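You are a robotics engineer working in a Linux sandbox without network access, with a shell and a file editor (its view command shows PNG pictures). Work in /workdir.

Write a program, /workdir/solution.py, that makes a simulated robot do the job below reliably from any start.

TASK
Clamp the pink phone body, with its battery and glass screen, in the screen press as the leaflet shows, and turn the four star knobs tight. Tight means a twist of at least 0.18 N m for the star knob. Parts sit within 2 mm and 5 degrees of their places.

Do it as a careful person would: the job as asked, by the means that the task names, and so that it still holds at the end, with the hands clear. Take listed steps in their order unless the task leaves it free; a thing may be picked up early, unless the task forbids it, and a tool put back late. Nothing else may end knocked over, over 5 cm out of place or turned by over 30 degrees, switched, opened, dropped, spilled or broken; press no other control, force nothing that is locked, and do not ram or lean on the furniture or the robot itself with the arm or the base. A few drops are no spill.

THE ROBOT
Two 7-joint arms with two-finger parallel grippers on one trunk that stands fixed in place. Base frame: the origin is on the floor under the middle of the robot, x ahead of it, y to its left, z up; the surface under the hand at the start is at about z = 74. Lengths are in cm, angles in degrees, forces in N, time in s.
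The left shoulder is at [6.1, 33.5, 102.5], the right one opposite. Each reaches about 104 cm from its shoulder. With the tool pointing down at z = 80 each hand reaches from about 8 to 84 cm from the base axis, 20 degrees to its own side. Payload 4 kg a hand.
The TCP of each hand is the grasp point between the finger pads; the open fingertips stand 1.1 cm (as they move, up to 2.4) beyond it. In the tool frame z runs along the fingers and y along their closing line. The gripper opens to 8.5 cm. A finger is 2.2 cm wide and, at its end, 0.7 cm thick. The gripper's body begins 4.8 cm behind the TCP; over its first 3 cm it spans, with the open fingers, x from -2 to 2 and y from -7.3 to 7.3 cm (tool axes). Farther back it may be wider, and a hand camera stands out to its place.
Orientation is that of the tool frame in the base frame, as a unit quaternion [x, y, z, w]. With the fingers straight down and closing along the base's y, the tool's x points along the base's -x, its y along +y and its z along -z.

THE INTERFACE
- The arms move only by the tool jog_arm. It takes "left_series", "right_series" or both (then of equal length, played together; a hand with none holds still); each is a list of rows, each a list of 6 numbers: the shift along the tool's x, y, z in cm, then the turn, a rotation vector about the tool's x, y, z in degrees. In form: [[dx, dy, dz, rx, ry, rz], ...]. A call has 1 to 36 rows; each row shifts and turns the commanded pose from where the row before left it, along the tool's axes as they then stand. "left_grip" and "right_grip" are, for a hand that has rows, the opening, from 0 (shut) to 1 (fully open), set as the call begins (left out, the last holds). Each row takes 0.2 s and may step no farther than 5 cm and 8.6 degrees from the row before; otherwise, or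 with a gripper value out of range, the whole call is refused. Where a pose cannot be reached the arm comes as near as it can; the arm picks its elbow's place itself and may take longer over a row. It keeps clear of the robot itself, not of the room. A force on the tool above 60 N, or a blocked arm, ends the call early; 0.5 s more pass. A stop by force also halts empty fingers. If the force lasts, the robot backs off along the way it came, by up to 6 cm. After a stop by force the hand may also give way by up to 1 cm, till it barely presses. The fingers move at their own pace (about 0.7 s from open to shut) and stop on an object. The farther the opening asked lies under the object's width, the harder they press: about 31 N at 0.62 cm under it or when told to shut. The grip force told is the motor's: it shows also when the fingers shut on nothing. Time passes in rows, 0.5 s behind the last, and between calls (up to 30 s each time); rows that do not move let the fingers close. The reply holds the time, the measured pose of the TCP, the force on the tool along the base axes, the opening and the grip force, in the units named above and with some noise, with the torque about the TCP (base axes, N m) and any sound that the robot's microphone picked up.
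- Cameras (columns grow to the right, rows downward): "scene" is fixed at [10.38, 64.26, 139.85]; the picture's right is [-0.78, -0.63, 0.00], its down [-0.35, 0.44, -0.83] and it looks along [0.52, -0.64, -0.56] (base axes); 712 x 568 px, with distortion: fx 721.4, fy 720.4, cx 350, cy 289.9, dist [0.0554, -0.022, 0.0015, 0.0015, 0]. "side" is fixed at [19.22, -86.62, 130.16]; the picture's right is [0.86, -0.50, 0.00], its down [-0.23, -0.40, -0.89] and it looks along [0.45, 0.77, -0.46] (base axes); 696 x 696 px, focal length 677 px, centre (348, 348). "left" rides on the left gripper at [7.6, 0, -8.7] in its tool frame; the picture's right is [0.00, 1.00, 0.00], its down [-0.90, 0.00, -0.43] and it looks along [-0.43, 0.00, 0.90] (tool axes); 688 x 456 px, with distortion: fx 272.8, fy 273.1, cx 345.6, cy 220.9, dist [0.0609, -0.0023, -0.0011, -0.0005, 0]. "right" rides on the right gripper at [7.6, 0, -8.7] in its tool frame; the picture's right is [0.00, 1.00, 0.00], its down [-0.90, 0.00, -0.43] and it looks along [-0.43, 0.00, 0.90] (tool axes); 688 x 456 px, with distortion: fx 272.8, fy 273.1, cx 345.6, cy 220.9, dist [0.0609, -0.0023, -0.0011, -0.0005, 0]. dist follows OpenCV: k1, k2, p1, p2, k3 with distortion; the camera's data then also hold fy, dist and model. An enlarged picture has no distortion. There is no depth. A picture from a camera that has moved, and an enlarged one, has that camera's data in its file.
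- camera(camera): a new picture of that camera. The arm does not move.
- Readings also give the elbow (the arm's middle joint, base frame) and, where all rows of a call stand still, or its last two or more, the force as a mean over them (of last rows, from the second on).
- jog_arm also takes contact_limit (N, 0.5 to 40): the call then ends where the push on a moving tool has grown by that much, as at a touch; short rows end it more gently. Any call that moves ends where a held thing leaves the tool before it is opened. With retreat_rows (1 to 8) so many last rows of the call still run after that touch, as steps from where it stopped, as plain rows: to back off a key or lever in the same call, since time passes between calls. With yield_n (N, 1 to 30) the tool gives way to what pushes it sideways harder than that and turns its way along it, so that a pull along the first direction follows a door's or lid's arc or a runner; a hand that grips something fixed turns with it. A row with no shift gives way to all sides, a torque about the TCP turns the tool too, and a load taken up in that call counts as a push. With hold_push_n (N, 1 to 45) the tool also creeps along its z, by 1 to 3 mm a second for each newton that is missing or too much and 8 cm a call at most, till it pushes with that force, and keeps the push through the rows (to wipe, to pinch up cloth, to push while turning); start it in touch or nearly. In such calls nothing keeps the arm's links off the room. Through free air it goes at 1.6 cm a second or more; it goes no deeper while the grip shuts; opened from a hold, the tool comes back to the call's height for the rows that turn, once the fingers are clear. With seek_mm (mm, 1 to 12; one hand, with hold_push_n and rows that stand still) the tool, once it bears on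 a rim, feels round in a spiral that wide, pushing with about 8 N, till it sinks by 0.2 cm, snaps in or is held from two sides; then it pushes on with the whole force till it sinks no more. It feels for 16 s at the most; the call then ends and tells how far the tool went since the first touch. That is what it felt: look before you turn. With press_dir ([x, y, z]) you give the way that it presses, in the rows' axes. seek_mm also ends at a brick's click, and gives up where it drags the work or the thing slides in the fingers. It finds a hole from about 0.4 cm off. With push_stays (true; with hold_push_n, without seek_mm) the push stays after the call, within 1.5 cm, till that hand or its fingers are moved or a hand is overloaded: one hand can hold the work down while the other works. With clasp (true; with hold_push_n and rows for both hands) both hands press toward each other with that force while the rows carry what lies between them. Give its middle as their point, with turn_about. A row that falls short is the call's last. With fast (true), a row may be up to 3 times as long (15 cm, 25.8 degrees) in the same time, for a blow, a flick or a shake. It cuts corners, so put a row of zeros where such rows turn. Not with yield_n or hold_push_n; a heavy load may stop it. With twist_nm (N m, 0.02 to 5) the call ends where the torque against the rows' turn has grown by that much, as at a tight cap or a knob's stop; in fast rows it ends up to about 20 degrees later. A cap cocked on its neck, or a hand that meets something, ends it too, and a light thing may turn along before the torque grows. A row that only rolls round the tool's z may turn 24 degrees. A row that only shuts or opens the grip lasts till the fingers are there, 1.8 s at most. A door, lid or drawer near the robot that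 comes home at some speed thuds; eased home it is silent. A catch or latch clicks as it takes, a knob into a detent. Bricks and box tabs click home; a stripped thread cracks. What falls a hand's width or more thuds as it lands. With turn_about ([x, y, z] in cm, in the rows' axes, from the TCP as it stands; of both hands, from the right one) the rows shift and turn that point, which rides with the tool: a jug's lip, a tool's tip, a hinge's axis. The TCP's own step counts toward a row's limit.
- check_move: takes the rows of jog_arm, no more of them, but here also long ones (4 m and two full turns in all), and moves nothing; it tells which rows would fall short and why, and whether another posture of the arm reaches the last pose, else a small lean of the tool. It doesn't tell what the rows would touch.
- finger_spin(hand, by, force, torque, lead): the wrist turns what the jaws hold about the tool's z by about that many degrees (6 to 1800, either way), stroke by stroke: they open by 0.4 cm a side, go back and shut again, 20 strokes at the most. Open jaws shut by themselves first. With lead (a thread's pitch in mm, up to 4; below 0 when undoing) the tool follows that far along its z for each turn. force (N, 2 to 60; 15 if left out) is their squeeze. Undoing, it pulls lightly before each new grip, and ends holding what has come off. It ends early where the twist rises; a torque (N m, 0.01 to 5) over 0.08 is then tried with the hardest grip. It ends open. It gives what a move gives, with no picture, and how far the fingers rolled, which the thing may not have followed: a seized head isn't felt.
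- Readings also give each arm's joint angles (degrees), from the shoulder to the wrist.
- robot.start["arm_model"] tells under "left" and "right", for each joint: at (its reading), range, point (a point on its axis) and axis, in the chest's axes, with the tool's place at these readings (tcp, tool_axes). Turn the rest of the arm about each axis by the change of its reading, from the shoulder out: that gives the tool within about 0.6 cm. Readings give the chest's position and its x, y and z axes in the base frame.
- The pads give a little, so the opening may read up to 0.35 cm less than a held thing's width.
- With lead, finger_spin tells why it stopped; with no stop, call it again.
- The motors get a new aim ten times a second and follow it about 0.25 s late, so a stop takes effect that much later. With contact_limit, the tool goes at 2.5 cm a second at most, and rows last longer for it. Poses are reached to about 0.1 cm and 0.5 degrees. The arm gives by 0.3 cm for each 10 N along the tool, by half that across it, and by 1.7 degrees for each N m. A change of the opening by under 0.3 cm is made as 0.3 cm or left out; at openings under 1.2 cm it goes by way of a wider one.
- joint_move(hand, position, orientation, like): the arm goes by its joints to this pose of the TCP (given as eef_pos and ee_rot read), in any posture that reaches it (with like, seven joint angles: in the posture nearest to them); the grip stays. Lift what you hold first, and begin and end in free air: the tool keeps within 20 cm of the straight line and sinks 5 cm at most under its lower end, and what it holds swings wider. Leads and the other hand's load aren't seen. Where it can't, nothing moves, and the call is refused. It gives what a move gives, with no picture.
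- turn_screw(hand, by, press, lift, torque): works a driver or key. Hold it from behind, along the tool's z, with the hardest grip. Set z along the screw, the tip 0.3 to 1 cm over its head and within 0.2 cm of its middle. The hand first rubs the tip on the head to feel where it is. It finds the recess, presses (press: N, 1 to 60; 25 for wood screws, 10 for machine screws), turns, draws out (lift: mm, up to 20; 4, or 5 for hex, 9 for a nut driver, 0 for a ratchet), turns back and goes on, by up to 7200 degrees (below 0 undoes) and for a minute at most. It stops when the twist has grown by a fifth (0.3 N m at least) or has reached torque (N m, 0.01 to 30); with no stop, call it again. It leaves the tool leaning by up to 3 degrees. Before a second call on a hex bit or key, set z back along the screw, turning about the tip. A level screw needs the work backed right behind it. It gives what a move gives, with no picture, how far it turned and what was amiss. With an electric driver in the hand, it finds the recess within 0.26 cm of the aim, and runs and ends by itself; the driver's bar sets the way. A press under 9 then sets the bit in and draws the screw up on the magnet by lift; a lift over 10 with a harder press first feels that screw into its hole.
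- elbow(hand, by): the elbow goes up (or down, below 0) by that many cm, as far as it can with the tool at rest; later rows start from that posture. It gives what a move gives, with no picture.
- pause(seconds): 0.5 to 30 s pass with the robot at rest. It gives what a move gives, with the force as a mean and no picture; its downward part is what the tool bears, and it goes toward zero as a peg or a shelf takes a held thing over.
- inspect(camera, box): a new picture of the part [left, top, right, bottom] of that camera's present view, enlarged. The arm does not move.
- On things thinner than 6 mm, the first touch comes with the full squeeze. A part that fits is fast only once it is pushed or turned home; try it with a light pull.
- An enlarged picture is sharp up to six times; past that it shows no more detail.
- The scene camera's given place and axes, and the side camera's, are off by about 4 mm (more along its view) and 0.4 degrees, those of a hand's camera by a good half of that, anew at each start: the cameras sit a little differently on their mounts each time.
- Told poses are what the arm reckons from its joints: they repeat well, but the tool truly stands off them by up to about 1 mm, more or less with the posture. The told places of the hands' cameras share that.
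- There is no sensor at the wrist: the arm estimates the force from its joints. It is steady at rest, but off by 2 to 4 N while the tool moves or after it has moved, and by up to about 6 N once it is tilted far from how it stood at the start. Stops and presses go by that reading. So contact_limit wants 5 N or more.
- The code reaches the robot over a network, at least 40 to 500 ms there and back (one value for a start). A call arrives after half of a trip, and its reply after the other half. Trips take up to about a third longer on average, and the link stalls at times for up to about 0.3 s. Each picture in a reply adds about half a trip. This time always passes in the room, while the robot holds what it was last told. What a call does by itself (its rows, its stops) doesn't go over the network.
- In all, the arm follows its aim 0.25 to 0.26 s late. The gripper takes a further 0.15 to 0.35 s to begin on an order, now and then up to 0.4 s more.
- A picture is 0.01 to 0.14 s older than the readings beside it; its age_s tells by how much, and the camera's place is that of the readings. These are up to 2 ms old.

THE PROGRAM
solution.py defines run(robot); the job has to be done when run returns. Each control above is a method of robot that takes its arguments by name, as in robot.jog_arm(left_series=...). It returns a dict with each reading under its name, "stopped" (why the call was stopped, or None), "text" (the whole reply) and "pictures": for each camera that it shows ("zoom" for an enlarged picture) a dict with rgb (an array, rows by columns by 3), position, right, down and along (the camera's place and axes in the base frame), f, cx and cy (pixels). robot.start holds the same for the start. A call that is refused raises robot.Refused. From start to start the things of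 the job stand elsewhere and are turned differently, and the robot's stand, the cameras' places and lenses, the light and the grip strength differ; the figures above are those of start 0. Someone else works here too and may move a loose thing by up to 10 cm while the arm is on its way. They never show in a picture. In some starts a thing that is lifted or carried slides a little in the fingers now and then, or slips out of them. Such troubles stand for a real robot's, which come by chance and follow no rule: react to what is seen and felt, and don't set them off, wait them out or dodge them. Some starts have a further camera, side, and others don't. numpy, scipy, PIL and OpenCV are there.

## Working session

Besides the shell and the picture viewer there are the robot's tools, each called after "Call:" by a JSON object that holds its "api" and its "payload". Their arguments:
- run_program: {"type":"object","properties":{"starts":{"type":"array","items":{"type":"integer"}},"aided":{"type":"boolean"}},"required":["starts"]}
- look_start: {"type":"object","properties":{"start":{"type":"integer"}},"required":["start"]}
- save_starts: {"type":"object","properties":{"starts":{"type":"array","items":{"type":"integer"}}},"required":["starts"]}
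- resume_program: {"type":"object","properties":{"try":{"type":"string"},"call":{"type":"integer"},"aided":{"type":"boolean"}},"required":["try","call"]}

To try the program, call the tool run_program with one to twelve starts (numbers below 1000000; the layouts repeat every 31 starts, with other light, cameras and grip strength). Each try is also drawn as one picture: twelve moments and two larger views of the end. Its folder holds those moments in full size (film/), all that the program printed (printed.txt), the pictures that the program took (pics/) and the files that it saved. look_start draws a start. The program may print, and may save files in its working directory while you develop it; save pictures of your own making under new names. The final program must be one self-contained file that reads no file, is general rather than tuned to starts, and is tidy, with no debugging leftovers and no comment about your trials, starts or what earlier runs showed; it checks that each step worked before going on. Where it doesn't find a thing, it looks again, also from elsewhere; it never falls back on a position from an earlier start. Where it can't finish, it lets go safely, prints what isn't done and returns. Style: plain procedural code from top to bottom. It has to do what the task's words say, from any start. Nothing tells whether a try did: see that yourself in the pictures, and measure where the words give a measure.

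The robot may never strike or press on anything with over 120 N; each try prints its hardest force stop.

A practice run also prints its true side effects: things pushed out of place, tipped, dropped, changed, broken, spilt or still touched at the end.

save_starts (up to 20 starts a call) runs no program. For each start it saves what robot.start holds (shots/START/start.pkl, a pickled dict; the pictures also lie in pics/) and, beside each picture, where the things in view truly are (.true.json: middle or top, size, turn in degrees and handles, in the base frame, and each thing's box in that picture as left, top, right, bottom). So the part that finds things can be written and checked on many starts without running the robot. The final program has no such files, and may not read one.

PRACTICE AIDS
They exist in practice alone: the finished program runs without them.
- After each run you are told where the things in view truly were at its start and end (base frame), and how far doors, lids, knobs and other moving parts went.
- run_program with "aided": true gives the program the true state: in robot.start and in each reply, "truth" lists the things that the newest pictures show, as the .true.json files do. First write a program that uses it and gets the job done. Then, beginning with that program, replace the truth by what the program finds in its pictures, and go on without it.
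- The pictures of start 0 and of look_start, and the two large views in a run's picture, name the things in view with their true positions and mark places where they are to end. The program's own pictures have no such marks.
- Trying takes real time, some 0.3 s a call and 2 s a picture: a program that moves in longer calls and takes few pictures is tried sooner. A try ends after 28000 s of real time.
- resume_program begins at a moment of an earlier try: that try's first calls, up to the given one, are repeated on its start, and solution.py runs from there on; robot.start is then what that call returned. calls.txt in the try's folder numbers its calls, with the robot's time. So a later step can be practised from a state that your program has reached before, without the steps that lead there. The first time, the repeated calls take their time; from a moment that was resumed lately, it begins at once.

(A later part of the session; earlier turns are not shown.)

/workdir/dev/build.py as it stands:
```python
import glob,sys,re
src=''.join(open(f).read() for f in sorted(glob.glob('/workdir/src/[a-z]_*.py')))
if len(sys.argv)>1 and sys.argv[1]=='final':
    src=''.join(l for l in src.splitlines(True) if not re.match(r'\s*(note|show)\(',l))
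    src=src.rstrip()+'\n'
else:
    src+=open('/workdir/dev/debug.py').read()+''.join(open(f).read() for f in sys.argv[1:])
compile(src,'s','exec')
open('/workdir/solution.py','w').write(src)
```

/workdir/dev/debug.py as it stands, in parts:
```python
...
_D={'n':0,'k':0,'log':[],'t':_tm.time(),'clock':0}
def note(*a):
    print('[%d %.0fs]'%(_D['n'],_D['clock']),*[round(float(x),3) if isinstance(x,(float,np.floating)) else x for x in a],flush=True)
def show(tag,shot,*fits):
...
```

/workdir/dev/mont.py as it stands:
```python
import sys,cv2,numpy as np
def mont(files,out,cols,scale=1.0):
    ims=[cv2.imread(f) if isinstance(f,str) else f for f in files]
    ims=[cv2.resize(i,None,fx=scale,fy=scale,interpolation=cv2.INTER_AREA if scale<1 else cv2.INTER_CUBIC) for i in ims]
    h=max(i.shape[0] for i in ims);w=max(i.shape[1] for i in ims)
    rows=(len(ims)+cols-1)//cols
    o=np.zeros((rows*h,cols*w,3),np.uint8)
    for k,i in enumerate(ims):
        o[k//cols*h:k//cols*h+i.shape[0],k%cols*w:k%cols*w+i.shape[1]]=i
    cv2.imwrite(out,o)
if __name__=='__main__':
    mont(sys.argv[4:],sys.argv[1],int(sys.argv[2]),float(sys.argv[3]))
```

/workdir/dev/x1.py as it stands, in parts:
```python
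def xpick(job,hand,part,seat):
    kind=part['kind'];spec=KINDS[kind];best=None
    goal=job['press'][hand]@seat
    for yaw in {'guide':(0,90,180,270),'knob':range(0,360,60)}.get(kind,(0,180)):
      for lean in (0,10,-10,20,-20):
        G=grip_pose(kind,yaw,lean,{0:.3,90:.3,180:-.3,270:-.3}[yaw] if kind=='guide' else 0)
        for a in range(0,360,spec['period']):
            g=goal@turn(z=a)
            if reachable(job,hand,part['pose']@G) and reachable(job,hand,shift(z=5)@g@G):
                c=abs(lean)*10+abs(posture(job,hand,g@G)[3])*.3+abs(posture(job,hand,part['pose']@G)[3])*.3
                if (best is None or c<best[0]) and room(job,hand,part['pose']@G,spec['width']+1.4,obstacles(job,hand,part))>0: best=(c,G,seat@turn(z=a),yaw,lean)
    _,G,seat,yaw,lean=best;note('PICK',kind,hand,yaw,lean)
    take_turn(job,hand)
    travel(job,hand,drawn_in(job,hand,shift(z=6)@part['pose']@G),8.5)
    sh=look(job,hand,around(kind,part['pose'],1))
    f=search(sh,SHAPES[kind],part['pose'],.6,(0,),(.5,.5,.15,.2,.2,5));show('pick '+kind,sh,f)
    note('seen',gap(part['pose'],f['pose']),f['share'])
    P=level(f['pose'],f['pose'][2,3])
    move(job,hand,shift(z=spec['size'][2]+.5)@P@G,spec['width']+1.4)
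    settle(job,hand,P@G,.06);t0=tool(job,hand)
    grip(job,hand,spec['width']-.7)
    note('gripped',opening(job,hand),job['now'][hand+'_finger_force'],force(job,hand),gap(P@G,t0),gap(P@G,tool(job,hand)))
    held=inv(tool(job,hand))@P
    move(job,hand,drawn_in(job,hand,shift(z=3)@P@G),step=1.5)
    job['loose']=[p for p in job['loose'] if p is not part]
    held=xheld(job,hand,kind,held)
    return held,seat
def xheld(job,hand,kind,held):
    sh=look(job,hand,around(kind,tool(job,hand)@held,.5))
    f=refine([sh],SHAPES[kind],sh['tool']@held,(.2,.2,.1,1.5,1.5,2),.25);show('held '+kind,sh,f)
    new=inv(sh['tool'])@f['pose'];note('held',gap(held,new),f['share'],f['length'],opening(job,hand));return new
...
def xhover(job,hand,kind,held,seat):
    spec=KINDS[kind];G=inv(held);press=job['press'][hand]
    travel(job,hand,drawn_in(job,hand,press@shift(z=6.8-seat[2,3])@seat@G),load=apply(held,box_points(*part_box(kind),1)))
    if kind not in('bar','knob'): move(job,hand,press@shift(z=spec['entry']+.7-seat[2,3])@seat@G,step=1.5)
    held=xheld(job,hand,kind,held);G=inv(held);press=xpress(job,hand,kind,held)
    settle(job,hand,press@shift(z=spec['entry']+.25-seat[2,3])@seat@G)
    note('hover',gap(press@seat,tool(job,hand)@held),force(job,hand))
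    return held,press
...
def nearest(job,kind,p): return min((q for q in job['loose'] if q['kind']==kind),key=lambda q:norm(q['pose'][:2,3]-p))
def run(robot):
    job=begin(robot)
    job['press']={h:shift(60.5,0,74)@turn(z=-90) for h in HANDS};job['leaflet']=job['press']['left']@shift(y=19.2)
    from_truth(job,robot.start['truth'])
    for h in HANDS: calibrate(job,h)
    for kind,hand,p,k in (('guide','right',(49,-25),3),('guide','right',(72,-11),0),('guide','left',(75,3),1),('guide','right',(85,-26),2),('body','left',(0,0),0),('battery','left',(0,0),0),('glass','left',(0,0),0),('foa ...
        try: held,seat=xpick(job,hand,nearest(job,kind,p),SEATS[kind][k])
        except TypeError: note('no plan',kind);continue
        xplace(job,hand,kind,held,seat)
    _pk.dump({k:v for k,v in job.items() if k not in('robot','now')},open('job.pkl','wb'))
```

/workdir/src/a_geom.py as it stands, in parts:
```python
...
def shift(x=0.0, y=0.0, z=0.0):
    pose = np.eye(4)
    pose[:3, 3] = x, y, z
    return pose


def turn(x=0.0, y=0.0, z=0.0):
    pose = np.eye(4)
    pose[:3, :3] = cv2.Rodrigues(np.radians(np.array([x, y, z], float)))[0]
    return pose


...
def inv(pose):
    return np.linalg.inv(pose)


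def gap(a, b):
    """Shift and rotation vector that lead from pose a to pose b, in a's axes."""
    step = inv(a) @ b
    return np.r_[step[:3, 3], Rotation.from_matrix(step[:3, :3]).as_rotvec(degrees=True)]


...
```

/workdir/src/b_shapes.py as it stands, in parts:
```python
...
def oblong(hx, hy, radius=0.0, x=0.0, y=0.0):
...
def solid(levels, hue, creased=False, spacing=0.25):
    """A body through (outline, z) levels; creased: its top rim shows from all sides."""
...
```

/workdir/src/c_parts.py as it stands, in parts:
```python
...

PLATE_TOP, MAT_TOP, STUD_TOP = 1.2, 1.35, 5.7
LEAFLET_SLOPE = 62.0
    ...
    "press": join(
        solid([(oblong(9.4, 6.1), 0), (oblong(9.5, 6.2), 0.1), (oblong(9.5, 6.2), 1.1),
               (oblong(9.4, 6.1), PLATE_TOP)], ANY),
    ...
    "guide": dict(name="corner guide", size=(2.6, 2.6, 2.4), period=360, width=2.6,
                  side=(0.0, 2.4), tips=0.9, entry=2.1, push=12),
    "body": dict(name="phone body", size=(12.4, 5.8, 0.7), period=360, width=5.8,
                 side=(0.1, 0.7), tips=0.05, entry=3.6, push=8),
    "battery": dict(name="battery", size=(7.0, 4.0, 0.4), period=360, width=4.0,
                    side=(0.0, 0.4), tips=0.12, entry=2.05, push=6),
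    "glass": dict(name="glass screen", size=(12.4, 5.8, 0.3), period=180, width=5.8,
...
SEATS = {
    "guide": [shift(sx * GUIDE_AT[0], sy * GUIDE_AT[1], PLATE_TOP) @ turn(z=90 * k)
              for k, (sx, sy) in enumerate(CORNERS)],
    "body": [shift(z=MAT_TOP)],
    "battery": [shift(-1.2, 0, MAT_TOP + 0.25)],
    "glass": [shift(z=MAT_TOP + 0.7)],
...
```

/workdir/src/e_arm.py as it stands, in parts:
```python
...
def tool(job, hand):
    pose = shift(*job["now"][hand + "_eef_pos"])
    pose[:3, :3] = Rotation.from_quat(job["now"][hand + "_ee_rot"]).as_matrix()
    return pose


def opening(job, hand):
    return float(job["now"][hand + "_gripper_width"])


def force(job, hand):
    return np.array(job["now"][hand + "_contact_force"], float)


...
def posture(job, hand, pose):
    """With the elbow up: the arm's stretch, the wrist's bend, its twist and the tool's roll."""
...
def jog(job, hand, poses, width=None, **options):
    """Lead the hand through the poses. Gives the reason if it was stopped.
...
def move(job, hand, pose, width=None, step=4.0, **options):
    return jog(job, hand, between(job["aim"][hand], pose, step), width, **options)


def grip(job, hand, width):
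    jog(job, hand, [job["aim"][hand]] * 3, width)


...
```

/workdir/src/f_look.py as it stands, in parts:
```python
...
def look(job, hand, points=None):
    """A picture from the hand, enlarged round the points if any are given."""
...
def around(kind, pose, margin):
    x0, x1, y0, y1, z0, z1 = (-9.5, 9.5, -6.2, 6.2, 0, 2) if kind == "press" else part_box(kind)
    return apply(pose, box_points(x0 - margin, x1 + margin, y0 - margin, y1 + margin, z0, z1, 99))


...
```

View /workdir/view/a.png

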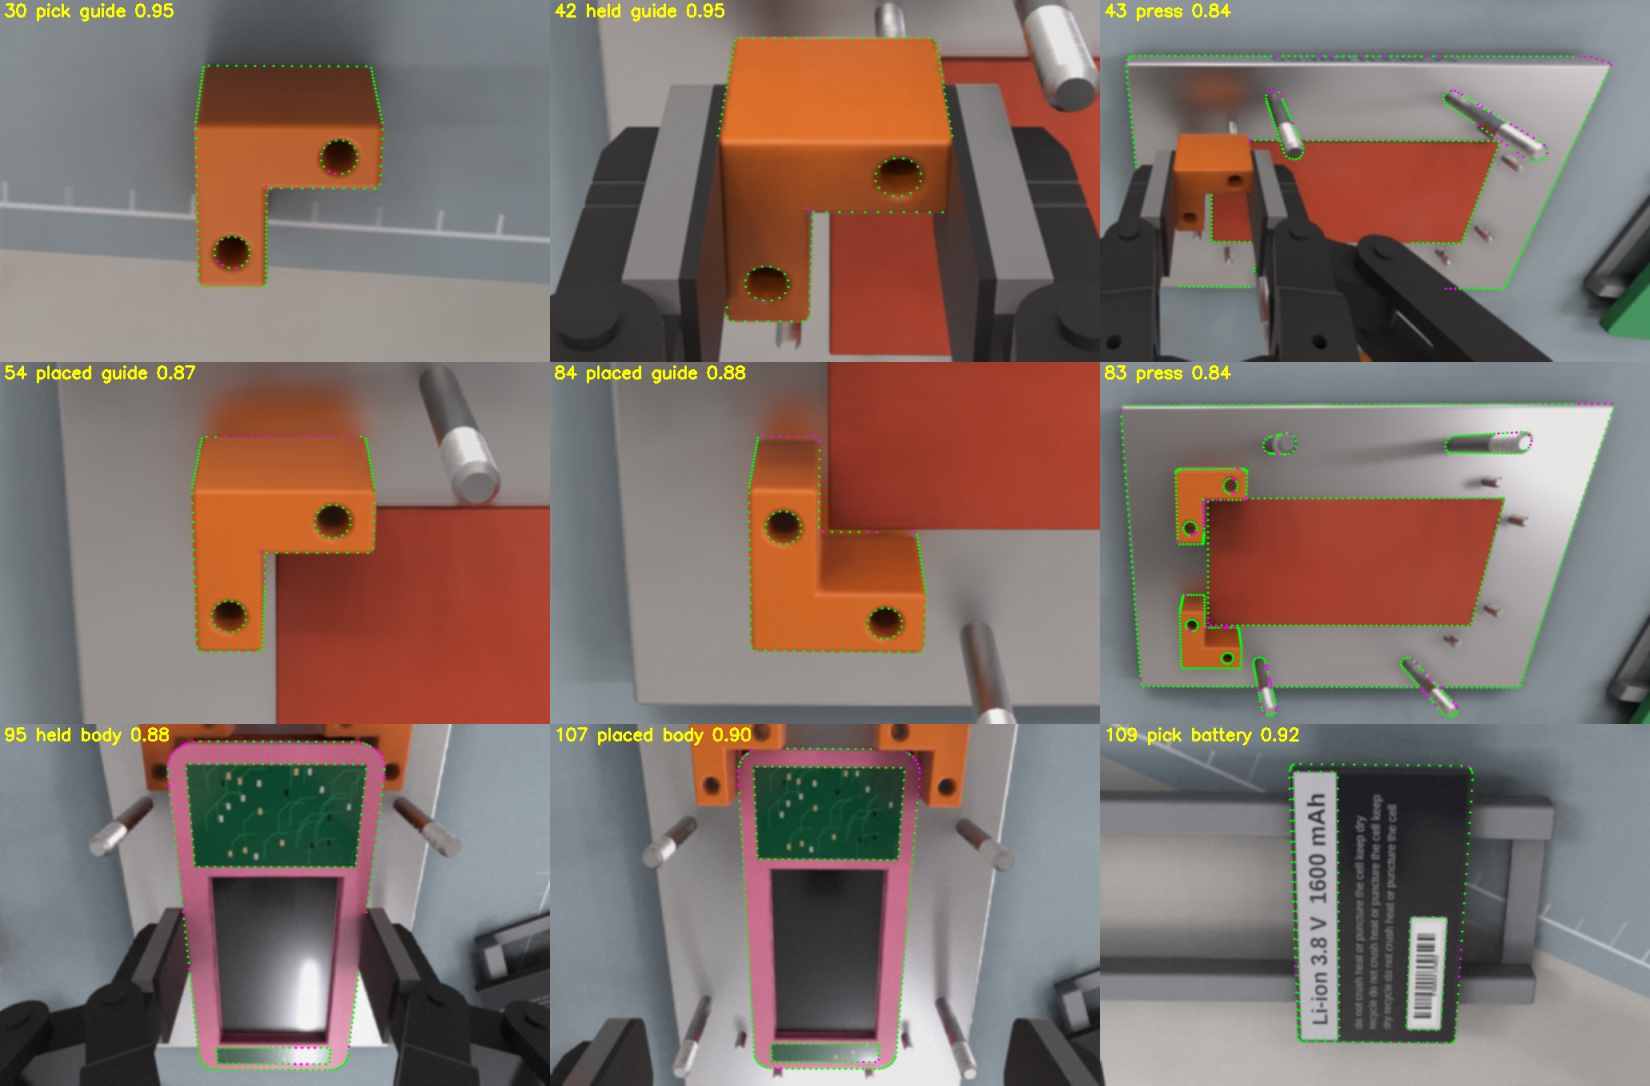

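View /workdir/view/b.png

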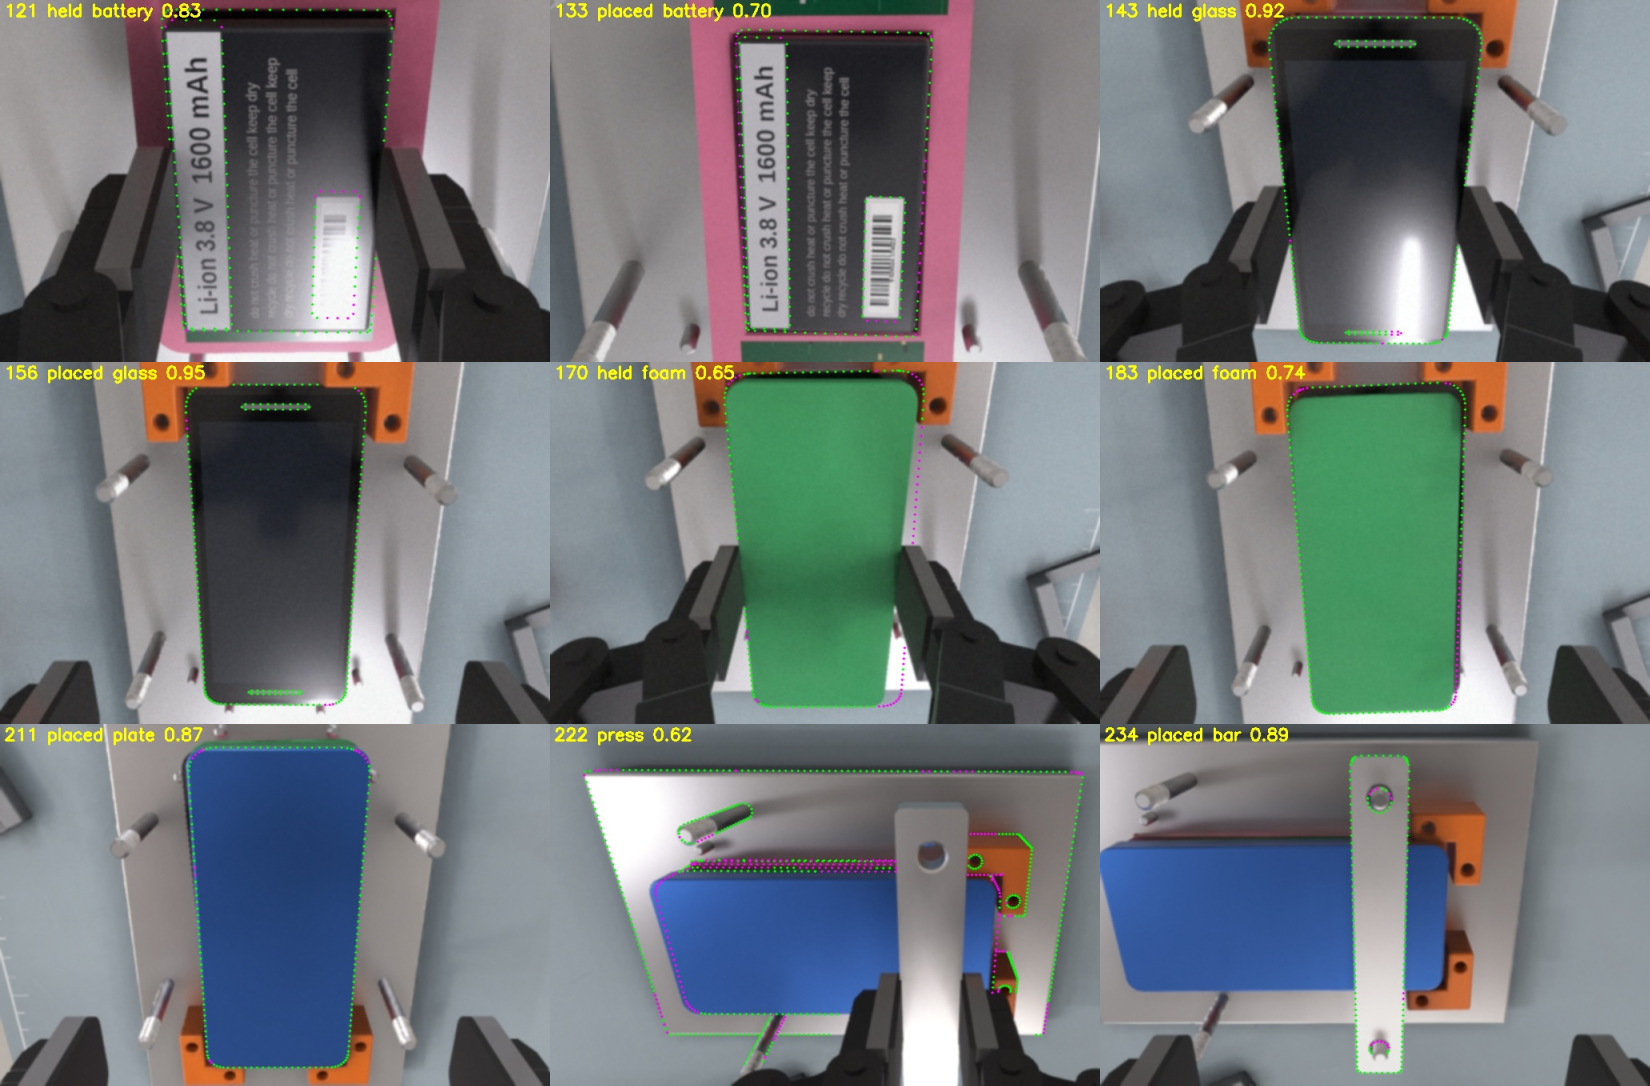

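```bash
cd /workdir && cat shots/0/pics/000_scene.true.json 2>/dev/null | python -c "
import json,sys
d=json.load(sys.stdin)
for t in (d if isinstance(d,list) else d.get('things',d)): print(t)
" ; ls shots/0 shots/0/pics; cat dev/ortho.py | head -20; grep -v '<' runs/007_start0/printed.txt | cut -c1-200
```

```text
{'name': 'corner guide', 'centre': [84.9, -25.9, 75.2], 'size': [2.6, 2.6, 2.4], 'yaw': -129.0, 'tilt': 0, 'foot_top_z': [74.0, 76.4], 'box': [334, 223, 348, 241]}
{'name': 'corner guide', 'centre': [75.4, 3.4, 75.2], 'size': [2.6, 2.6, 2.4], 'yaw': 148.0, 'tilt': 0, 'foot_top_z': [74.0, 76.4], 'box': [258, 311, 277, 335]}
{'name': 'corner guide', 'centre': [72.1, -11.4, 75.2], 'size': [2.6, 2.6, 2.4], 'yaw': 104.0, 'tilt': 0, 'foot_top_z': [74.0, 76.4], 'box': [334, 279, 355, 300]}
{'name': 'corner guide', 'centre': [49.2, -25.5, 75.2], 'size': [2.6, 2.6, 2.4], 'yaw': 4.0, 'tilt': 0, 'foot_top_z': [74.0, 76.4], 'box': [499, 288, 518, 313]}
{'name': 'pink phone body', 'centre': [42.9, 14.2, 75.3], 'size': [12.4, 5.8, 0.7], 'yaw': 25.0, 'tilt': 0, 'foot_top_z': [75.0, 75.7], 'box': [344, 436, 454, 494]}
{'name': 'slim battery', 'centre': [46.6, 6.0, 75.2], 'size': [7.0, 4.0, 0.4], 'yaw': 25.0, 'tilt': 0, 'foot_top_z': [75.0, 75.4], 'box': [383, 399, 441, 431]}
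{'name': 'glass screen', 'centre': [65.5, 28.4, 75.1], 'size': [12.4, 5.8, 0.3], 'yaw': -8.0, 'tilt': 0, 'foot_top_z': [75.0, 75.3], 'box': [138, 411, 230, 488]}
{'name': 'foam pad', 'centre': [64.3, 19.5, 75.3], 'size': [12.3, 5.7, 0.6], 'yaw': -8.0, 'tilt': 0, 'foot_top_z': [75.0, 75.6], 'box': [199, 378, 287, 447]}
{'name': 'pressure plate', 'centre': [57.4, -20.0, 74.5], 'size': [12.4, 5.8, 1.0], 'yaw': -81.0, 'tilt': 0, 'foot_top_z': [74.0, 75.0], 'box': [417, 276, 479, 327]}
{'name': 'cross bar', 'centre': [69.1, -26.4, 74.5], 'size': [1.8, 12.0, 1.0], 'yaw': -89.0, 'tilt': 0, 'foot_top_z': [74.0, 75.0], 'box': [381, 249, 443, 277]}
{'name': 'cross bar', 'centre': [85.5, -37.1, 74.5], 'size': [1.8, 12.0, 1.0], 'yaw': -4.0, 'tilt': 0, 'foot_top_z': [74.0, 75.0], 'box': [350, 199, 390, 227]}
{'name': 'star knob', 'centre': [71.9, 10.3, 75.0], 'size': [2.8, 2.8, 2.0], 'yaw': 109.0, 'tilt': 0, 'foot_top_z': [74.0, 76.0], 'box': [241, 344, 261, 364]}
{'name': 'star knob', 'centre': [56.1, -35.0, 75.0], 'size': [2.8, 2.8, 2.0], 'yaw': 80.0, 'tilt': 0, 'foot_top_z': [74.0, 76.0], 'box': [493, 255, 510, 270]}
{'name': 'star knob', 'centre': [44.8, -16.8, 75.0], 'size': [2.8, 2.8, 2.0], 'yaw': 60.0, 'tilt': 0, 'foot_top_z': [74.0, 76.0], 'box': [498, 327, 519, 345]}
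{'name': 'star knob', 'centre': [71.6, -20.3, 75.0], 'size': [2.8, 2.8, 2.0], 'yaw': 20.0, 'tilt': 0, 'foot_top_z': [74.0, 76.0], 'box': [370, 260, 387, 275]}
{'name': 'parts rest', 'centre': [44.7, 10.1, 74.5], 'size': [17.0, 5.2, 1.0], 'yaw': -65.0, 'tilt': 0, 'foot_top_z': [74.0, 75.0], 'box': [370, 392, 437, 501]}
shots/0:
pics
start.pkl

shots/0/pics:
000_left.json
000_left.png
000_left.true.json
000_right.json
000_right.png
000_right.true.json
000_scene.json
000_scene.png
000_scene.true.json
000_side.json
000_side.png
000_side.true.json
import sys;sys.path.insert(0,'dev')
from lib0 import *
from mont import mont
import glob
def ortho(cam,z=74,x0=25,x1=110,y0=-65,y1=60,k=5):
    xs=np.arange(x1,x0,-1/k);ys=np.arange(y1,y0,-1/k)
    X,Y=np.meshgrid(xs,ys,indexing='ij')
    uv=project(cam,np.stack([X.ravel(),Y.ravel(),np.full(X.size,z)],1)).reshape(*X.shape,2).astype(np.float32)
    return cv2.remap(cam['rgb'][:,:,::-1].copy(),uv[...,0],uv[...,1],cv2.INTER_LINEAR)
def truth(s):
    T={}
    for f in glob.glob(f'shots/{s}/pics/*.true.json'):
        for t in json.load(open(f))['things']:
            T[(t['name'],tuple(t['centre']))]=t
    return list(T.values())
if __name__=='__main__':
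    ims=[]
    for s in range(22):
        d=pickle.load(open(f'shots/{s}/start.pkl','rb'))
        cams=d['pictures']
[15 20s] calibrated left [-0.009  0.225 -0.221  0.04  -0.025  0.041] [ 0.062 60.501 74.108 -0.16   0.036 -0.077] [np.float64(0.78), np.float64(0.74), np.float64(0.83), np.float64(0.72), np.float64(0.8
[28 43s] calibrated right [-0.069  0.018 -0.205 -0.019 -0.061  0.043] [ 0.128 60.563 74.126 -0.245 -0.06  -0.032] [np.float64(0.73), np.float64(0.77), np.float64(0.85), np.float64(0.85), np.float64(0.
[28 43s] PICK guide right 180 0
[30 47s] seen [ 0.027 -0.063 -0.173 -0.056  0.041 -0.106] 0.955
[37 56s] gripped 2.58 30.4 [ 0.  -0.7  1.5] [-0.064  0.055  0.008  0.241 -0.336 -0.349] [-0.053  0.036  0.008  0.241 -0.336 -0.349]
[39 57s] held [-0.025 -0.056 -0.069 -0.385  0.489  0.594] 0.933 15.634 2.58
[42 64s] held [-0.022  0.003 -0.04   0.098  0.112  0.078] 0.952 15.782 2.58
[43 64s] press [-0.094 -0.026 -0.015  0.131 -0.097 -0.006] 0.841 90.473
[44 66s] hover [ 0.02   0.016  1.172  0.001 -0.077  0.243] [2.3 0.8 2.1]
[45 69s] down stopped in row 12 (right hand): the force on the tool changed by as much as was asked; the commanded pose now lies on the row's line, as far along as the tool got [-0.036  0.05  -0.107  
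[46 70s] still [-0.036  0.05  -0.107  0.117  0.152  0.13 ] [2.9 0.8 1.7]
[47 72s] more None [-0.046  0.043 -0.117  0.002  0.153  0.129] [ 1.4 -0.1  6.6]
[48 73s] more None [-0.07   0.026 -0.115 -0.112  0.382  0.13 ] [ 1.2 -0.7 10.9]
[49 74s] back [-0.036  0.07  -0.107  0.117  0.152  0.13 ] [3.2 0.4 1.7]
[50 76s] opened [-0.025  0.049 -0.118 -0.228 -0.191  0.128] [1.6 0.5 1.7]
[53 79s] press [-0.063 -0.027 -0.011  0.223  0.074  0.01 ] 0.862 139.363
[54 79s] PLACED guide [ 0.013  0.021 -0.013 -0.03   0.635 -0.029] 0.869
[54 79s] PICK guide right 90 0
[56 85s] seen [-0.098  0.038 -0.165  0.051  0.031 -0.303] 0.956
[63 94s] gripped 2.58 30.1 [2.1 0.9 0.3] [-0.006  0.044 -0.034  0.055 -0.455  0.03 ] [-0.006  0.044 -0.034  0.055 -0.455  0.03 ]
[65 95s] held [-0.063  0.05  -0.054  0.749  0.36   0.124] 0.952 13.372 2.58
[68 102s] held [-0.001  0.005 -0.005  0.279  0.105  0.03 ] 0.972 13.52 2.58
[69 102s] press [-0.074 -0.026 -0.027  0.268  0.012  0.036] 0.862 130.353
[74 108s] hover [-0.019 -0.013  1.126  0.092  0.11  -0.051] [ 0.8 -1.7 -0.3]
[75 111s] down stopped in row 8 (right hand): the force on the tool changed by as much as was asked; the commanded pose now lies on the row's line, as far along as the tool got [ 0.004  0.03   0.266 -
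[76 112s] still [-0.003  0.027  0.306  0.092 -0.004 -0.05 ] [5.1 1.3 1.4]
[77 113s] more None [-0.016  0.027  0.046  0.091 -0.119 -0.049] [3.7 1.4 1.1]
[78 115s] more None [-0.014  0.024 -0.035  0.207 -0.005 -0.164] [4.  1.1 4.9]
[79 116s] back [ 0.034  0.024  0.155  0.206 -0.119 -0.049] [7.  0.4 0.5]
[80 118s] opened [ 0.024  0.024  0.135  0.206 -0.119 -0.049] [3.3 0.1 2.2]
[83 121s] press [-0.021 -0.041 -0.041  0.267 -0.013 -0.025] 0.839 177.394
[84 121s] PLACED guide [ 0.005 -0.065  0.049 -1.12  -0.231 -0.877] 0.883
[84 121s] no plan guide
[84 121s] no plan guide
[84 121s] PICK body left 180 0
[87 129s] seen [-0.03  -0.029 -0.115  0.006 -0.065 -0.601] 0.926
[90 134s] gripped 5.81 30.0 [-0.6  0.3 -0.7] [ 0.007 -0.029  0.003 -0.     0.    -0.199] [ 0.002 -0.042 -0.017 -0.     0.    -0.199]
[92 136s] held [-0.012  0.029 -0.034  0.087  0.016  0.025] 0.909 60.32 5.81
[95 142s] held [ 0.001 -0.    -0.002 -0.072  0.104  0.039] 0.879 60.32 5.81
[96 142s] press [-0.    -0.047  0.032  0.075  0.035  0.032] 0.773 92.926
[100 146s] hover [-0.033 -0.012  2.48  -0.144  0.129 -0.089] [-0.3  0.5 -1. ]
[101 151s] down stopped in row 21 (left hand): the force on the tool changed by as much as was asked; the commanded pose now lies on the row's line, as far along as the tool got [ 0.003  0.044  0.06  
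[102 152s] still [-0.037 -0.006  0.06  -0.063  0.049 -0.089] [-1.5 -0.1  0.2]
[103 154s] opened [-0.071 -0.055  0.07  -0.307  0.453  0.073] [-1.7  0.3 -1.1]
[106 158s] press [-0.016 -0.034 -0.003  0.126 -0.073  0.018] 0.688 198.845
[107 158s] PLACED body [-0.062 -0.006  0.056  0.237  0.041 -0.044] 0.9
[107 158s] PICK battery left 180 0
[109 163s] seen [-0.024 -0.044 -0.198 -0.     0.042 -0.532] 0.917
[116 172s] gripped 3.99 29.9 [-1.   0.1 -1.2] [-0.036  0.038  0.007 -0.063 -0.248  0.455] [ 0.031  0.036 -0.003 -0.063 -0.248  0.343]
[118 173s] held [-0.013 -0.048  0.014  0.073  0.134 -0.215] 0.934 41.721 3.99
[121 179s] held [ 0.14  -0.001  0.009 -1.442  2.277  0.169] 0.83 41.235 3.99
[122 179s] press [ 0.008 -0.061  0.041  0.204 -0.077  0.026] 0.683 141.932
[126 183s] hover [-0.015 -0.003  0.715  0.022 -0.149  0.188] [-2.1  0.3  0.3]
[127 185s] down stopped in row 7 (left hand): the force on the tool changed by as much as was asked; the commanded pose now lies on the row's line, as far along as the tool got [ 0.012 -0.017  0.475 -
[128 186s] still [ 0.012 -0.017  0.475 -0.059 -0.068  0.187] [-0.7  0.7  0.5]
[129 188s] opened [ 0.012 -0.018  0.485 -0.05  -0.063 -0.299] [-0.4  0.8 -0.1]
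[132 192s] press [-0.014 -0.041  0.012  0.183 -0.109 -0.017] 0.64 237.981
[133 192s] PLACED battery [ 0.027 -0.042  0.438 -2.729 -0.763 -0.858] 0.703
[133 192s] PICK glass left 180 0
[135 196s] seen [-0.019  0.032 -0.208  0.008 -0.143  0.115] 0.879
[138 201s] gripped 5.81 30.3 [-0.7  0.6  0.3] [-0.005  0.005  0.01   0.236  0.099  0.139] [ 0.02  -0.039 -0.07   0.13   0.221  0.025]
[140 202s] held [-0.02   0.026 -0.027 -0.355  0.352 -0.159] 0.953 42.7 5.81
[143 208s] held [-0.002  0.005  0.021 -0.249 -0.145  0.191] 0.919 42.7 5.81
[144 208s] press [-0.002 -0.051  0.048  0.041 -0.006  0.05 ] 0.782 94.375
[149 213s] hover [ 0.006 -0.006  1.811  0.357 -0.089  0.086] [-0.5  0.8 -1.2]
[150 217s] down stopped in row 16 (left hand): the force on the tool changed by as much as was asked; the commanded pose now lies on the row's line, as far along as the tool got [0.031 0.102 0.051 0.1
[151 218s] still [0.031 0.102 0.051 0.195 0.073 0.087] [-1.2  1.  -0.7]
[152 220s] opened [0.031 0.042 0.031 0.195 0.073 0.087] [-1.1  1.5 -1.3]
[155 223s] press [ 0.027 -0.034  0.006 -0.153  0.059  0.089] 0.747 196.907
[156 223s] PLACED glass [0.036 0.009 0.019 0.29  0.05  0.087] 0.951
[156 223s] PICK foam left 180 0
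[158 227s] seen [-0.05  -0.039 -0.186  0.016 -0.135  0.037] 0.835
[165 237s] gripped 5.13 3.1 [0.2 1.8 0.7] [ 0.044  0.005 -0.026  0.106 -0.122  0.298] [ 0.065  0.012 -0.026  0.106 -0.122  0.298]
[167 238s] held [-0.015 -0.246 -0.283 -0.021  2.313  0.198] 0.664 29.529 5.13
[170 244s] held [ 0.181  0.023 -0.101 -0.563  2.671  0.62 ] 0.647 29.529 5.13
[171 244s] press [-0.001 -0.062  0.037 -0.062  0.124  0.048] 0.747 92.026
[176 249s] hover [-0.02   0.031  1.493  0.239  0.076  0.425] [-0.1  1.6 -1.8]
[177 253s] down None [-0.009  0.075 -0.277  0.159  0.158  0.422] [-2.1  1.   3.2]
[178 254s] still [ 0.001  0.085 -0.277  0.159  0.158  0.422] [-2.   0.9  3.2]
[179 256s] opened [-0.018  0.096 -0.477  0.159  0.158  0.422] [-1.4  0.4 -1.3]
[182 259s] press [ 0.028 -0.027 -0.013 -0.1    0.031  0.083] 0.609 194.58
[183 259s] PLACED foam [ 0.006 -0.052  0.49   1.196 -0.489  1.377] 0.743
[183 259s] PICK plate right 0 0
[186 267s] seen [ 0.235  0.049 -0.289 -0.015 -0.208 -0.623] 0.891
[193 276s] gripped 5.81 30.9 [ 0.5 -1.3  0.5] [ 0.002  0.016 -0.031  0.323  0.024 -0.06 ] [-0.067 -0.065 -0.061 -0.185  0.311 -0.06 ]
[195 277s] held [-0.03  -0.05   0.053 -0.02  -0.071  0.072] 0.879 34.8 5.81
[198 281s] held [-0.     0.003 -0.001 -0.025 -0.052 -0.063] 0.861 34.8 5.81
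[199 281s] press [-0.025 -0.012  0.023  0.061 -0.162 -0.055] 0.705 87.295
[204 286s] hover [-0.03  -0.023  0.853  0.197 -0.292  0.114] [0.2 0.5 0.5]
[205 289s] down None [-0.03   0.04  -0.156  0.198 -0.13   0.196] [ 0.3 -0.8  6.1]
[206 290s] still [-0.053  0.053 -0.156  0.278 -0.049  0.034] [1.2 0.  5.9]
[207 293s] opened [-0.063  0.057 -0.046  0.116 -0.049  0.035] [1.8 0.4 1.7]
[210 296s] press [-0.051 -0.001  0.005 -0.004 -0.135 -0.032] 0.669 182.09
[211 296s] PLACED plate [-0.103  0.03  -0.093  0.093 -0.589 -0.003] 0.866
[211 296s] PICK bar right 180 0
[213 300s] seen [ 0.032 -0.117 -0.065  0.011 -0.053 -0.207] 0.891
[217 306s] gripped 1.79 31.1 [2.1 0.4 0.6] [ 0.006  0.013 -0.035 -0.114 -0.115  0.105] [-0.015  0.033  0.045 -0.114 -0.115  0.105]
[219 307s] held [-0.033 -0.041 -0.016 -0.011  0.001 -0.09 ] 0.904 30.492 1.79
[221 310s] held [-0.002 -0.004  0.004 -0.084 -0.052  0.027] 0.932 30.492 1.79
[222 310s] press [-0.009 -0.003  0.014 -0.064  0.079 -0.088] 0.625 151.174
[227 316s] hover [-0.026  0.044  1.994  0.23   0.097 -0.182] [ 1.1 -0.3  1.5]
[228 320s] down stopped in row 17 (right hand): the force on the tool changed by as much as was asked; the commanded pose now lies on the row's line, as far along as the tool got [-0.011  0.058  0.044
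[229 321s] still [-0.001  0.058  0.044  0.115 -0.017 -0.068] [ 0.6 -0.9  2.6]
[230 323s] opened [-0.     0.058  0.004  0.115 -0.017 -0.068] [ 1.1 -1.2  1. ]
[233 327s] press [-0.003  0.02   0.011 -0.086 -0.027 -0.086] 0.626 205.245
[234 327s] PLACED bar [-0.084  0.007  0.155 -0.083 -1.816 -0.108] 0.893
```

```bash
cd /workdir && python - <<'E'
import re
p='src/c_parts.py';s=open(p).read()
s=s.replace("PLATE_TOP, MAT_TOP, STUD_TOP = 1.2, 1.35, 5.7","PLATE_TOP, MAT_TOP, PIN_TOP, GUIDE_TOP, STUD_TOP = 1.4, 1.55, 2.3, 3.8, 5.9")
s=s.replace("""solid([(oblong(9.4, 6.1), 0), (oblong(9.5, 6.2), 0.1), (oblong(9.5, 6.2), 1.1),""","""solid([(oblong(9.4, 6.1), 0.2), (oblong(9.5, 6.2), 0.3), (oblong(9.5, 6.2), 1.3),""")
s=s.replace("entry=2.1,","entry=PIN_TOP,").replace("entry=3.6,","entry=GUIDE_TOP,").replace("entry=2.05,","entry=MAT_TOP + 0.7,").replace("MAT_TOP + 0.25","MAT_TOP + 0.3")
open(p,'w').write(s)
E
python - <<'E'
import pickle,numpy as np,base64
j=pickle.load(open('/workdir/runs/007_start0/job.pkl','rb'))
S=np.eye(4);S[2,3]=-.2
j['press']={h:p@S for h,p in j['press'].items()};j['placed']=[(k,np.linalg.inv(S)@s) for k,s in j['placed']]
for p in j['loose']: p['pose'][2,3]-=.17
src=open('/workdir/dev/x1.py').read().split('def run(robot)')[0].replace("range(0,360,60)}","range(0,360,60)}")
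open('/workdir/dev/x2.py','w').write(src+'''
JOB=%r
def run(robot):
    import base64
    job=_pk.loads(base64.b64decode(JOB));job['robot']=robot;job['now']=robot.start
    hand='right'
    for p,k in (((56,-35),1),((71.6,-20),2)):
        held,seat=xpick(job,hand,nearest(job,'knob',p),SEATS['knob'][k])
        held,press=xhover(job,hand,'knob',held,seat);G=inv(held)
        def st(t): note(t,gap(press@seat,tool(job,hand)@held)[:3],force(job,hand),job['now'][hand+'_ft_torque'],opening(job,hand),job['now'][hand+'_joint angles'][6])
        r=move(job,hand,press@shift(z=-.5)@seat@G,step=.1,contact_limit=5);st('down')
        xheld(job,hand,'knob',held)
        if k==1:
            for by in (360,720,1800,1800,360):
                r=robot.finger_spin(hand=hand,by=by,lead=1,torque=0.3);job['now']=r;_D['n']+=1;_D['clock']=r['clock']
                print([l for l in r['text'].split('\\n') if not l.startswith(('left','right_','chest'))],r['stopped']);st('spun')
                job['aim'][hand]=tool(job,hand)
                sh=look(job,hand,around('knob',press@seat,1.5));show('spun',sh)
                if r['stopped']: break
        else:
            for i in range(14):
                roll=posture(job,hand,job['aim'][hand])[3]
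                n=int((150-roll)/20)
                a=job['aim'][hand]
                r=jog(job,hand,[a@shift(z=.1*20*(q+1)/360)@turn(z=20*(q+1)) for q in range(n)],twist_nm=.15);st('stroke %%d %%s'%%(n*20,bool(r)))
                if r: break
                grip(job,hand,3.5);a=job['aim'][hand]
                jog(job,hand,[a@turn(z=-20*(q+1)) for q in range(15 if posture(job,hand,a)[3]>140 else 12)]);grip(job,hand,1.7);st('regrip')
            for i in range(6):
                a=job['aim'][hand];jog(job,hand,[a@turn(z=1)]*3);st('more')
                if abs(job['now'][hand+'_ft_torque'][2])>.6: break
        grip(job,hand,3.6);st('open');move(job,hand,shift(z=6)@job['aim'][hand])
        sh=look(job,hand,around('knob',press@seat,1.5));show('done',sh)
'''%base64.b64encode(pickle.dumps(j)).decode())
E
python dev/build.py dev/x2.py; tail -3 runs/007_start0/calls.txt | cut -c1-200
```

```text
232 326.6 s jog_arm
233 326.9 s inspect
234 327.2 s inspect
```

Call:
{"api": "resume_program", "payload": {"try": "007_start0", "call": 234}}

```text
start 0: the program ran to its end; ended at 647 s after 65 calls; force stops 0; side effects: none; picture: runs/008_start0/film.png
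truly, at the start (base frame, cm): corner guide middle [84.9, -25.9, 75.2], turned -129.0 degrees; corner guide middle [75.4, 3.4, 75.2], turned 148.0 degrees; corner guide middle [72.1, -11.4, 75.2], turned 104.0 degrees; corner guide middle [49.2, -25.5, 75.2], turned 4.0 degrees; pink phone body middle [42.9, 14.2, 75.3], turned 25.0 degrees; slim battery middle [46.6, 6.0, 75.2], turned 25.0 degrees; glass screen middle [65.5, 28.4, 75.1], turned -8.0 degrees; foam pad middle [64.3, 19.5, 75.3], turned -8.0 degrees; pressure plate middle [57.4, -20.0, 74.5], turned -81.0 degrees; cross bar middle [69.1, -26.4, 74.5], turned -89.0 degrees; cross bar middle [85.5, -37.1, 74.5], turned -4.0 degrees; star knob middle [71.9, 10.3, 75.0], turned 109.0 degrees; star knob middle [56.1, -35.0, 75.0], turned 80.0 degrees; star knob middle [44.8, -16.8, 75.0], turned 60.0 degrees; star knob middle [71.6, -20.3, 75.0], turned 20.0 degrees; parts rest middle [44.7, 10.1, 74.5], turned -65.0 degrees
truly, at the end (base frame, cm): corner guide middle [84.9, -25.9, 75.2], turned -129.0 degrees; corner guide middle [75.4, 3.4, 75.2], turned 148.0 degrees; corner guide middle [63.3, -5.8, 76.8], turned -90.0 degrees; corner guide middle [57.8, -5.9, 76.6], turned -179.0 degrees; pink phone body middle [60.5, 0.3, 75.9], turned -90.0 degrees; slim battery middle [60.5, 1.5, 76.1], turned -90.0 degrees; glass screen middle [60.3, 0.3, 76.4], turned -88.0 degrees; foam pad middle [60.6, 0.6, 76.9], turned -88.0 degrees; pressure plate middle [60.6, 0.4, 77.8], turned -89.0 degrees; cross bar middle [60.3, -2.5, 79.1], turned -77.0 degrees; cross bar middle [85.5, -37.1, 74.5], turned -4.0 degrees; star knob middle [71.9, 10.3, 75.0], turned 109.0 degrees; star knob middle [55.7,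 -3.5, 79.9], turned -81.0 degrees; star knob middle [44.8, -16.8, 75.0], turned 60.0 degrees; star knob middle [65.3, -3.5, 80.7], turned -19.0 degrees; press base middle [60.5, 0.1, 76.9], turned -90.0 degrees
518 2.77
['clock: 374.0', 'fingers rolled: 360.0', 'strokes: 3'] None
[22 374s] spun [0.091 0.083 0.556] [2.4 0.4 1. ] [-0.11, 0.42, 0.11] 4.1 -161.7
['clock: 434.0', 'fingers rolled: 720.0', 'strokes: 5'] None
[24 434s] spun [0.053 0.059 0.565] [2.3 1.3 1. ] [-0.15, 0.4, -0.02] 4.07 -158.7
['clock: 495.7', 'fingers rolled: 730.0', 'strokes: 5'] None
[26 496s] spun [0.088 0.007 0.515] [ 1.3 -1.1  0. ] [0.22, 0.21, 0.04] 4.07 -166.8
['clock: 569.1', 'fingers rolled: 900.0', 'strokes: 6'] None
[28 569s] spun [0.094 0.01  0.374] [1.3 0.5 2.1] [-0.17, 0.21, 0.07] 4.07 -167.6
['clock: 602.0', 'fingers rolled: 360.0', 'strokes: 3'] None
[30 602s] spun [0.038 0.114 0.333] [2.2 1.9 0.5] [-0.29, 0.45, 0.1] 4.07 -167.8
[32 604s] open [0.038 0.114 0.333] [2.3 1.9 0.5] [-0.29, 0.46, 0.09] 3.61 -167.8
[34 605s] PICK knob right 180 0
[36 612s] seen [  0.099   0.027   0.098   0.007  -0.003 -10.468] 0.313
[43 620s] gripped 2.77 25.1 [ 1.3 -0.1  0.8] [ 0.021  0.094 -0.015 -0.457 -0.038 -0.11 ] [ 0.01   0.102 -0.025 -0.152  0.447 -0.11 ]
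[45 622s] held [-0.036 -0.175 -0.019 -1.06  -0.133 -2.917] 0.339 11.366 2.77
[47 624s] held [-0.005 -0.009  0.016 -1.615 -0.218 -6.45 ] 0.489 11.335 2.77
[48 624s] press [-0.018 -0.04   0.004  0.07  -0.016 -0.054] 0.587 155.133
[53 630s] hover [0.011 0.065 1.006 0.162 0.009 0.139] [ 1.8 -1.2  5. ]
[54 632s]    <jog_arm> stopped in row 6 (right hand): the force on the tool changed by as much as was asked; the commanded pose now lies on the row's line, as far along as the tool got
[54 632s] down [0.01  0.026 0.916] [2.  0.4 3.7] [-0.2, 0.36, 0.07] 2.77 13.1
[55 632s] held [-0.064  0.    -0.01  -0.288 -0.488 -4.193] 0.722 11.295 2.77
[56 635s]    <jog_arm> stopped in row 5 (right hand): the torque grew by the amount asked; the commanded pose is now the measured one
[56 635s] stroke 160 True [-0.067  0.203  0.88 ] [ 1.4 -0.5  2.2] [0.11, 0.19, -0.04] 2.74 -43.9
[57 637s] more [-0.061  0.209  0.881] [-0.6  0.8  1.3] [0.13, 0.08, 0.0] 2.74 -44.4
[58 638s] more [-0.059  0.21   0.871] [-1.4  1.  -0.9] [0.13, 0.03, -0.04] 2.74 -45.4
[59 640s] more [-0.058  0.208  0.871] [-2.5  2.1 -0.5] [-0.03, -0.11, 0.05] 2.74 -46.2
[60 641s] more [-0.051  0.218  0.872] [-1.2  1.  -2.3] [0.15, 0.18, 0.09] 2.74 -47.1
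[61 642s] more [-0.055  0.211  0.871] [-1.1  1.1 -1.9] [0.11, 0.34, 0.05] 2.74 -48.1
[62 644s] more [-0.055  0.226  0.872] [-1.   0.9 -2.8] [0.2, 0.13, 0.16] 2.74 -49.2
[63 645s] open [-0.016  0.144  0.992] [0.4 0.7 1.4] [-0.05, 0.12, 0.09] 3.61 -49.2
```

```bash
cd /workdir/runs/008_start0 && head -30 printed.txt | cut -c1-250; python ../../dev/mont.py ../../view/a.png 4 0.6 dbg_*.jpg; ls film
```

```text
[0 0s] PICK knob right 120 0
[2 331s] seen [ 0.114 -0.013  0.067 -0.002  0.003 -6.768] 0.281
[9 339s] gripped 2.77 26.7 [1. 0. 2.] [ 0.047 -0.04   0.004  0.281 -0.429  0.02 ] [ 0.047 -0.081 -0.006  0.281 -0.429  0.02 ]
[11 340s] held [-0.077  0.02  -0.007 -0.291  0.402  0.877] 0.354 12.196 2.77
[13 344s] held [ 0.085  0.016 -0.021 -0.532  0.442 -1.025] 0.34 12.431 2.77
[14 344s] press [-0.013  0.017  0.035 -0.049 -0.089 -0.145] 0.759 142.386
[19 349s] hover [-0.04  -0.036  0.994 -0.23  -0.092 -0.047] [1.4 0.9 1.6]
[20 351s]    <jog_arm> stopped in row 6 (right hand): the force on the tool changed by as much as was asked; the commanded pose now lies on the row's line, as far along as the tool got
[20 351s] down [ 0.011 -0.028  0.594] [1.7 1.9 3.6] [-0.23, 0.25, 0.17] 2.77 -15.8
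[21 351s] held [-0.013  0.007 -0.018 -0.414  0.479 -2.136] 0.352 11.518 2.77
['clock: 374.0', 'fingers rolled: 360.0', 'strokes: 3'] None
[22 374s] spun [0.091 0.083 0.556] [2.4 0.4 1. ] [-0.11, 0.42, 0.11] 4.1 -161.7
['clock: 434.0', 'fingers rolled: 720.0', 'strokes: 5'] None
[24 434s] spun [0.053 0.059 0.565] [2.3 1.3 1. ] [-0.15, 0.4, -0.02] 4.07 -158.7
['clock: 495.7', 'fingers rolled: 730.0', 'strokes: 5'] None
[26 496s] spun [0.088 0.007 0.515] [ 1.3 -1.1  0. ] [0.22, 0.21, 0.04] 4.07 -166.8
['clock: 569.1', 'fingers rolled: 900.0', 'strokes: 6'] None
[28 569s] spun [0.094 0.01  0.374] [1.3 0.5 2.1] [-0.17, 0.21, 0.07] 4.07 -167.6
['clock: 602.0', 'fingers rolled: 360.0', 'strokes: 3'] None
[30 602s] spun [0.038 0.114 0.333] [2.2 1.9 0.5] [-0.29, 0.45, 0.1] 4.07 -167.8
[32 604s] open [0.038 0.114 0.333] [2.3 1.9 0.5] [-0.29, 0.46, 0.09] 3.61 -167.8
[34 605s] PICK knob right 180 0
[36 612s] seen [  0.099   0.027   0.098   0.007  -0.003 -10.468] 0.313
[43 620s] gripped 2.77 25.1 [ 1.3 -0.1  0.8] [ 0.021  0.094 -0.015 -0.457 -0.038 -0.11 ] [ 0.01   0.102 -0.025 -0.152  0.447 -0.11 ]
[45 622s] held [-0.036 -0.175 -0.019 -1.06  -0.133 -2.917] 0.339 11.366 2.77
[47 624s] held [-0.005 -0.009  0.016 -1.615 -0.218 -6.45 ] 0.489 11.335 2.77
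[48 624s] press [-0.018 -0.04   0.004  0.07  -0.016 -0.054] 0.587 155.133
[53 630s] hover [0.011 0.065 1.006 0.162 0.009 0.139] [ 1.8 -1.2  5. ]
[54 632s]    <jog_arm> stopped in row 6 (right hand): the force on the tool changed by as much as was asked; the commanded pose now lies on the row's line, as far along as the tool got
[54 632s] down [0.01  0.026 0.916] [2.  0.4 3.7] [-0.2, 0.36, 0.07] 2.77 13.1
00_0s.png
01_25s.png
02_47s.png
03_76s.png
04_107s.png
05_134s.png
06_163s.png
07_202s.png
08_256s.png
09_320s.png
10_496s.png
11_647s.png
```

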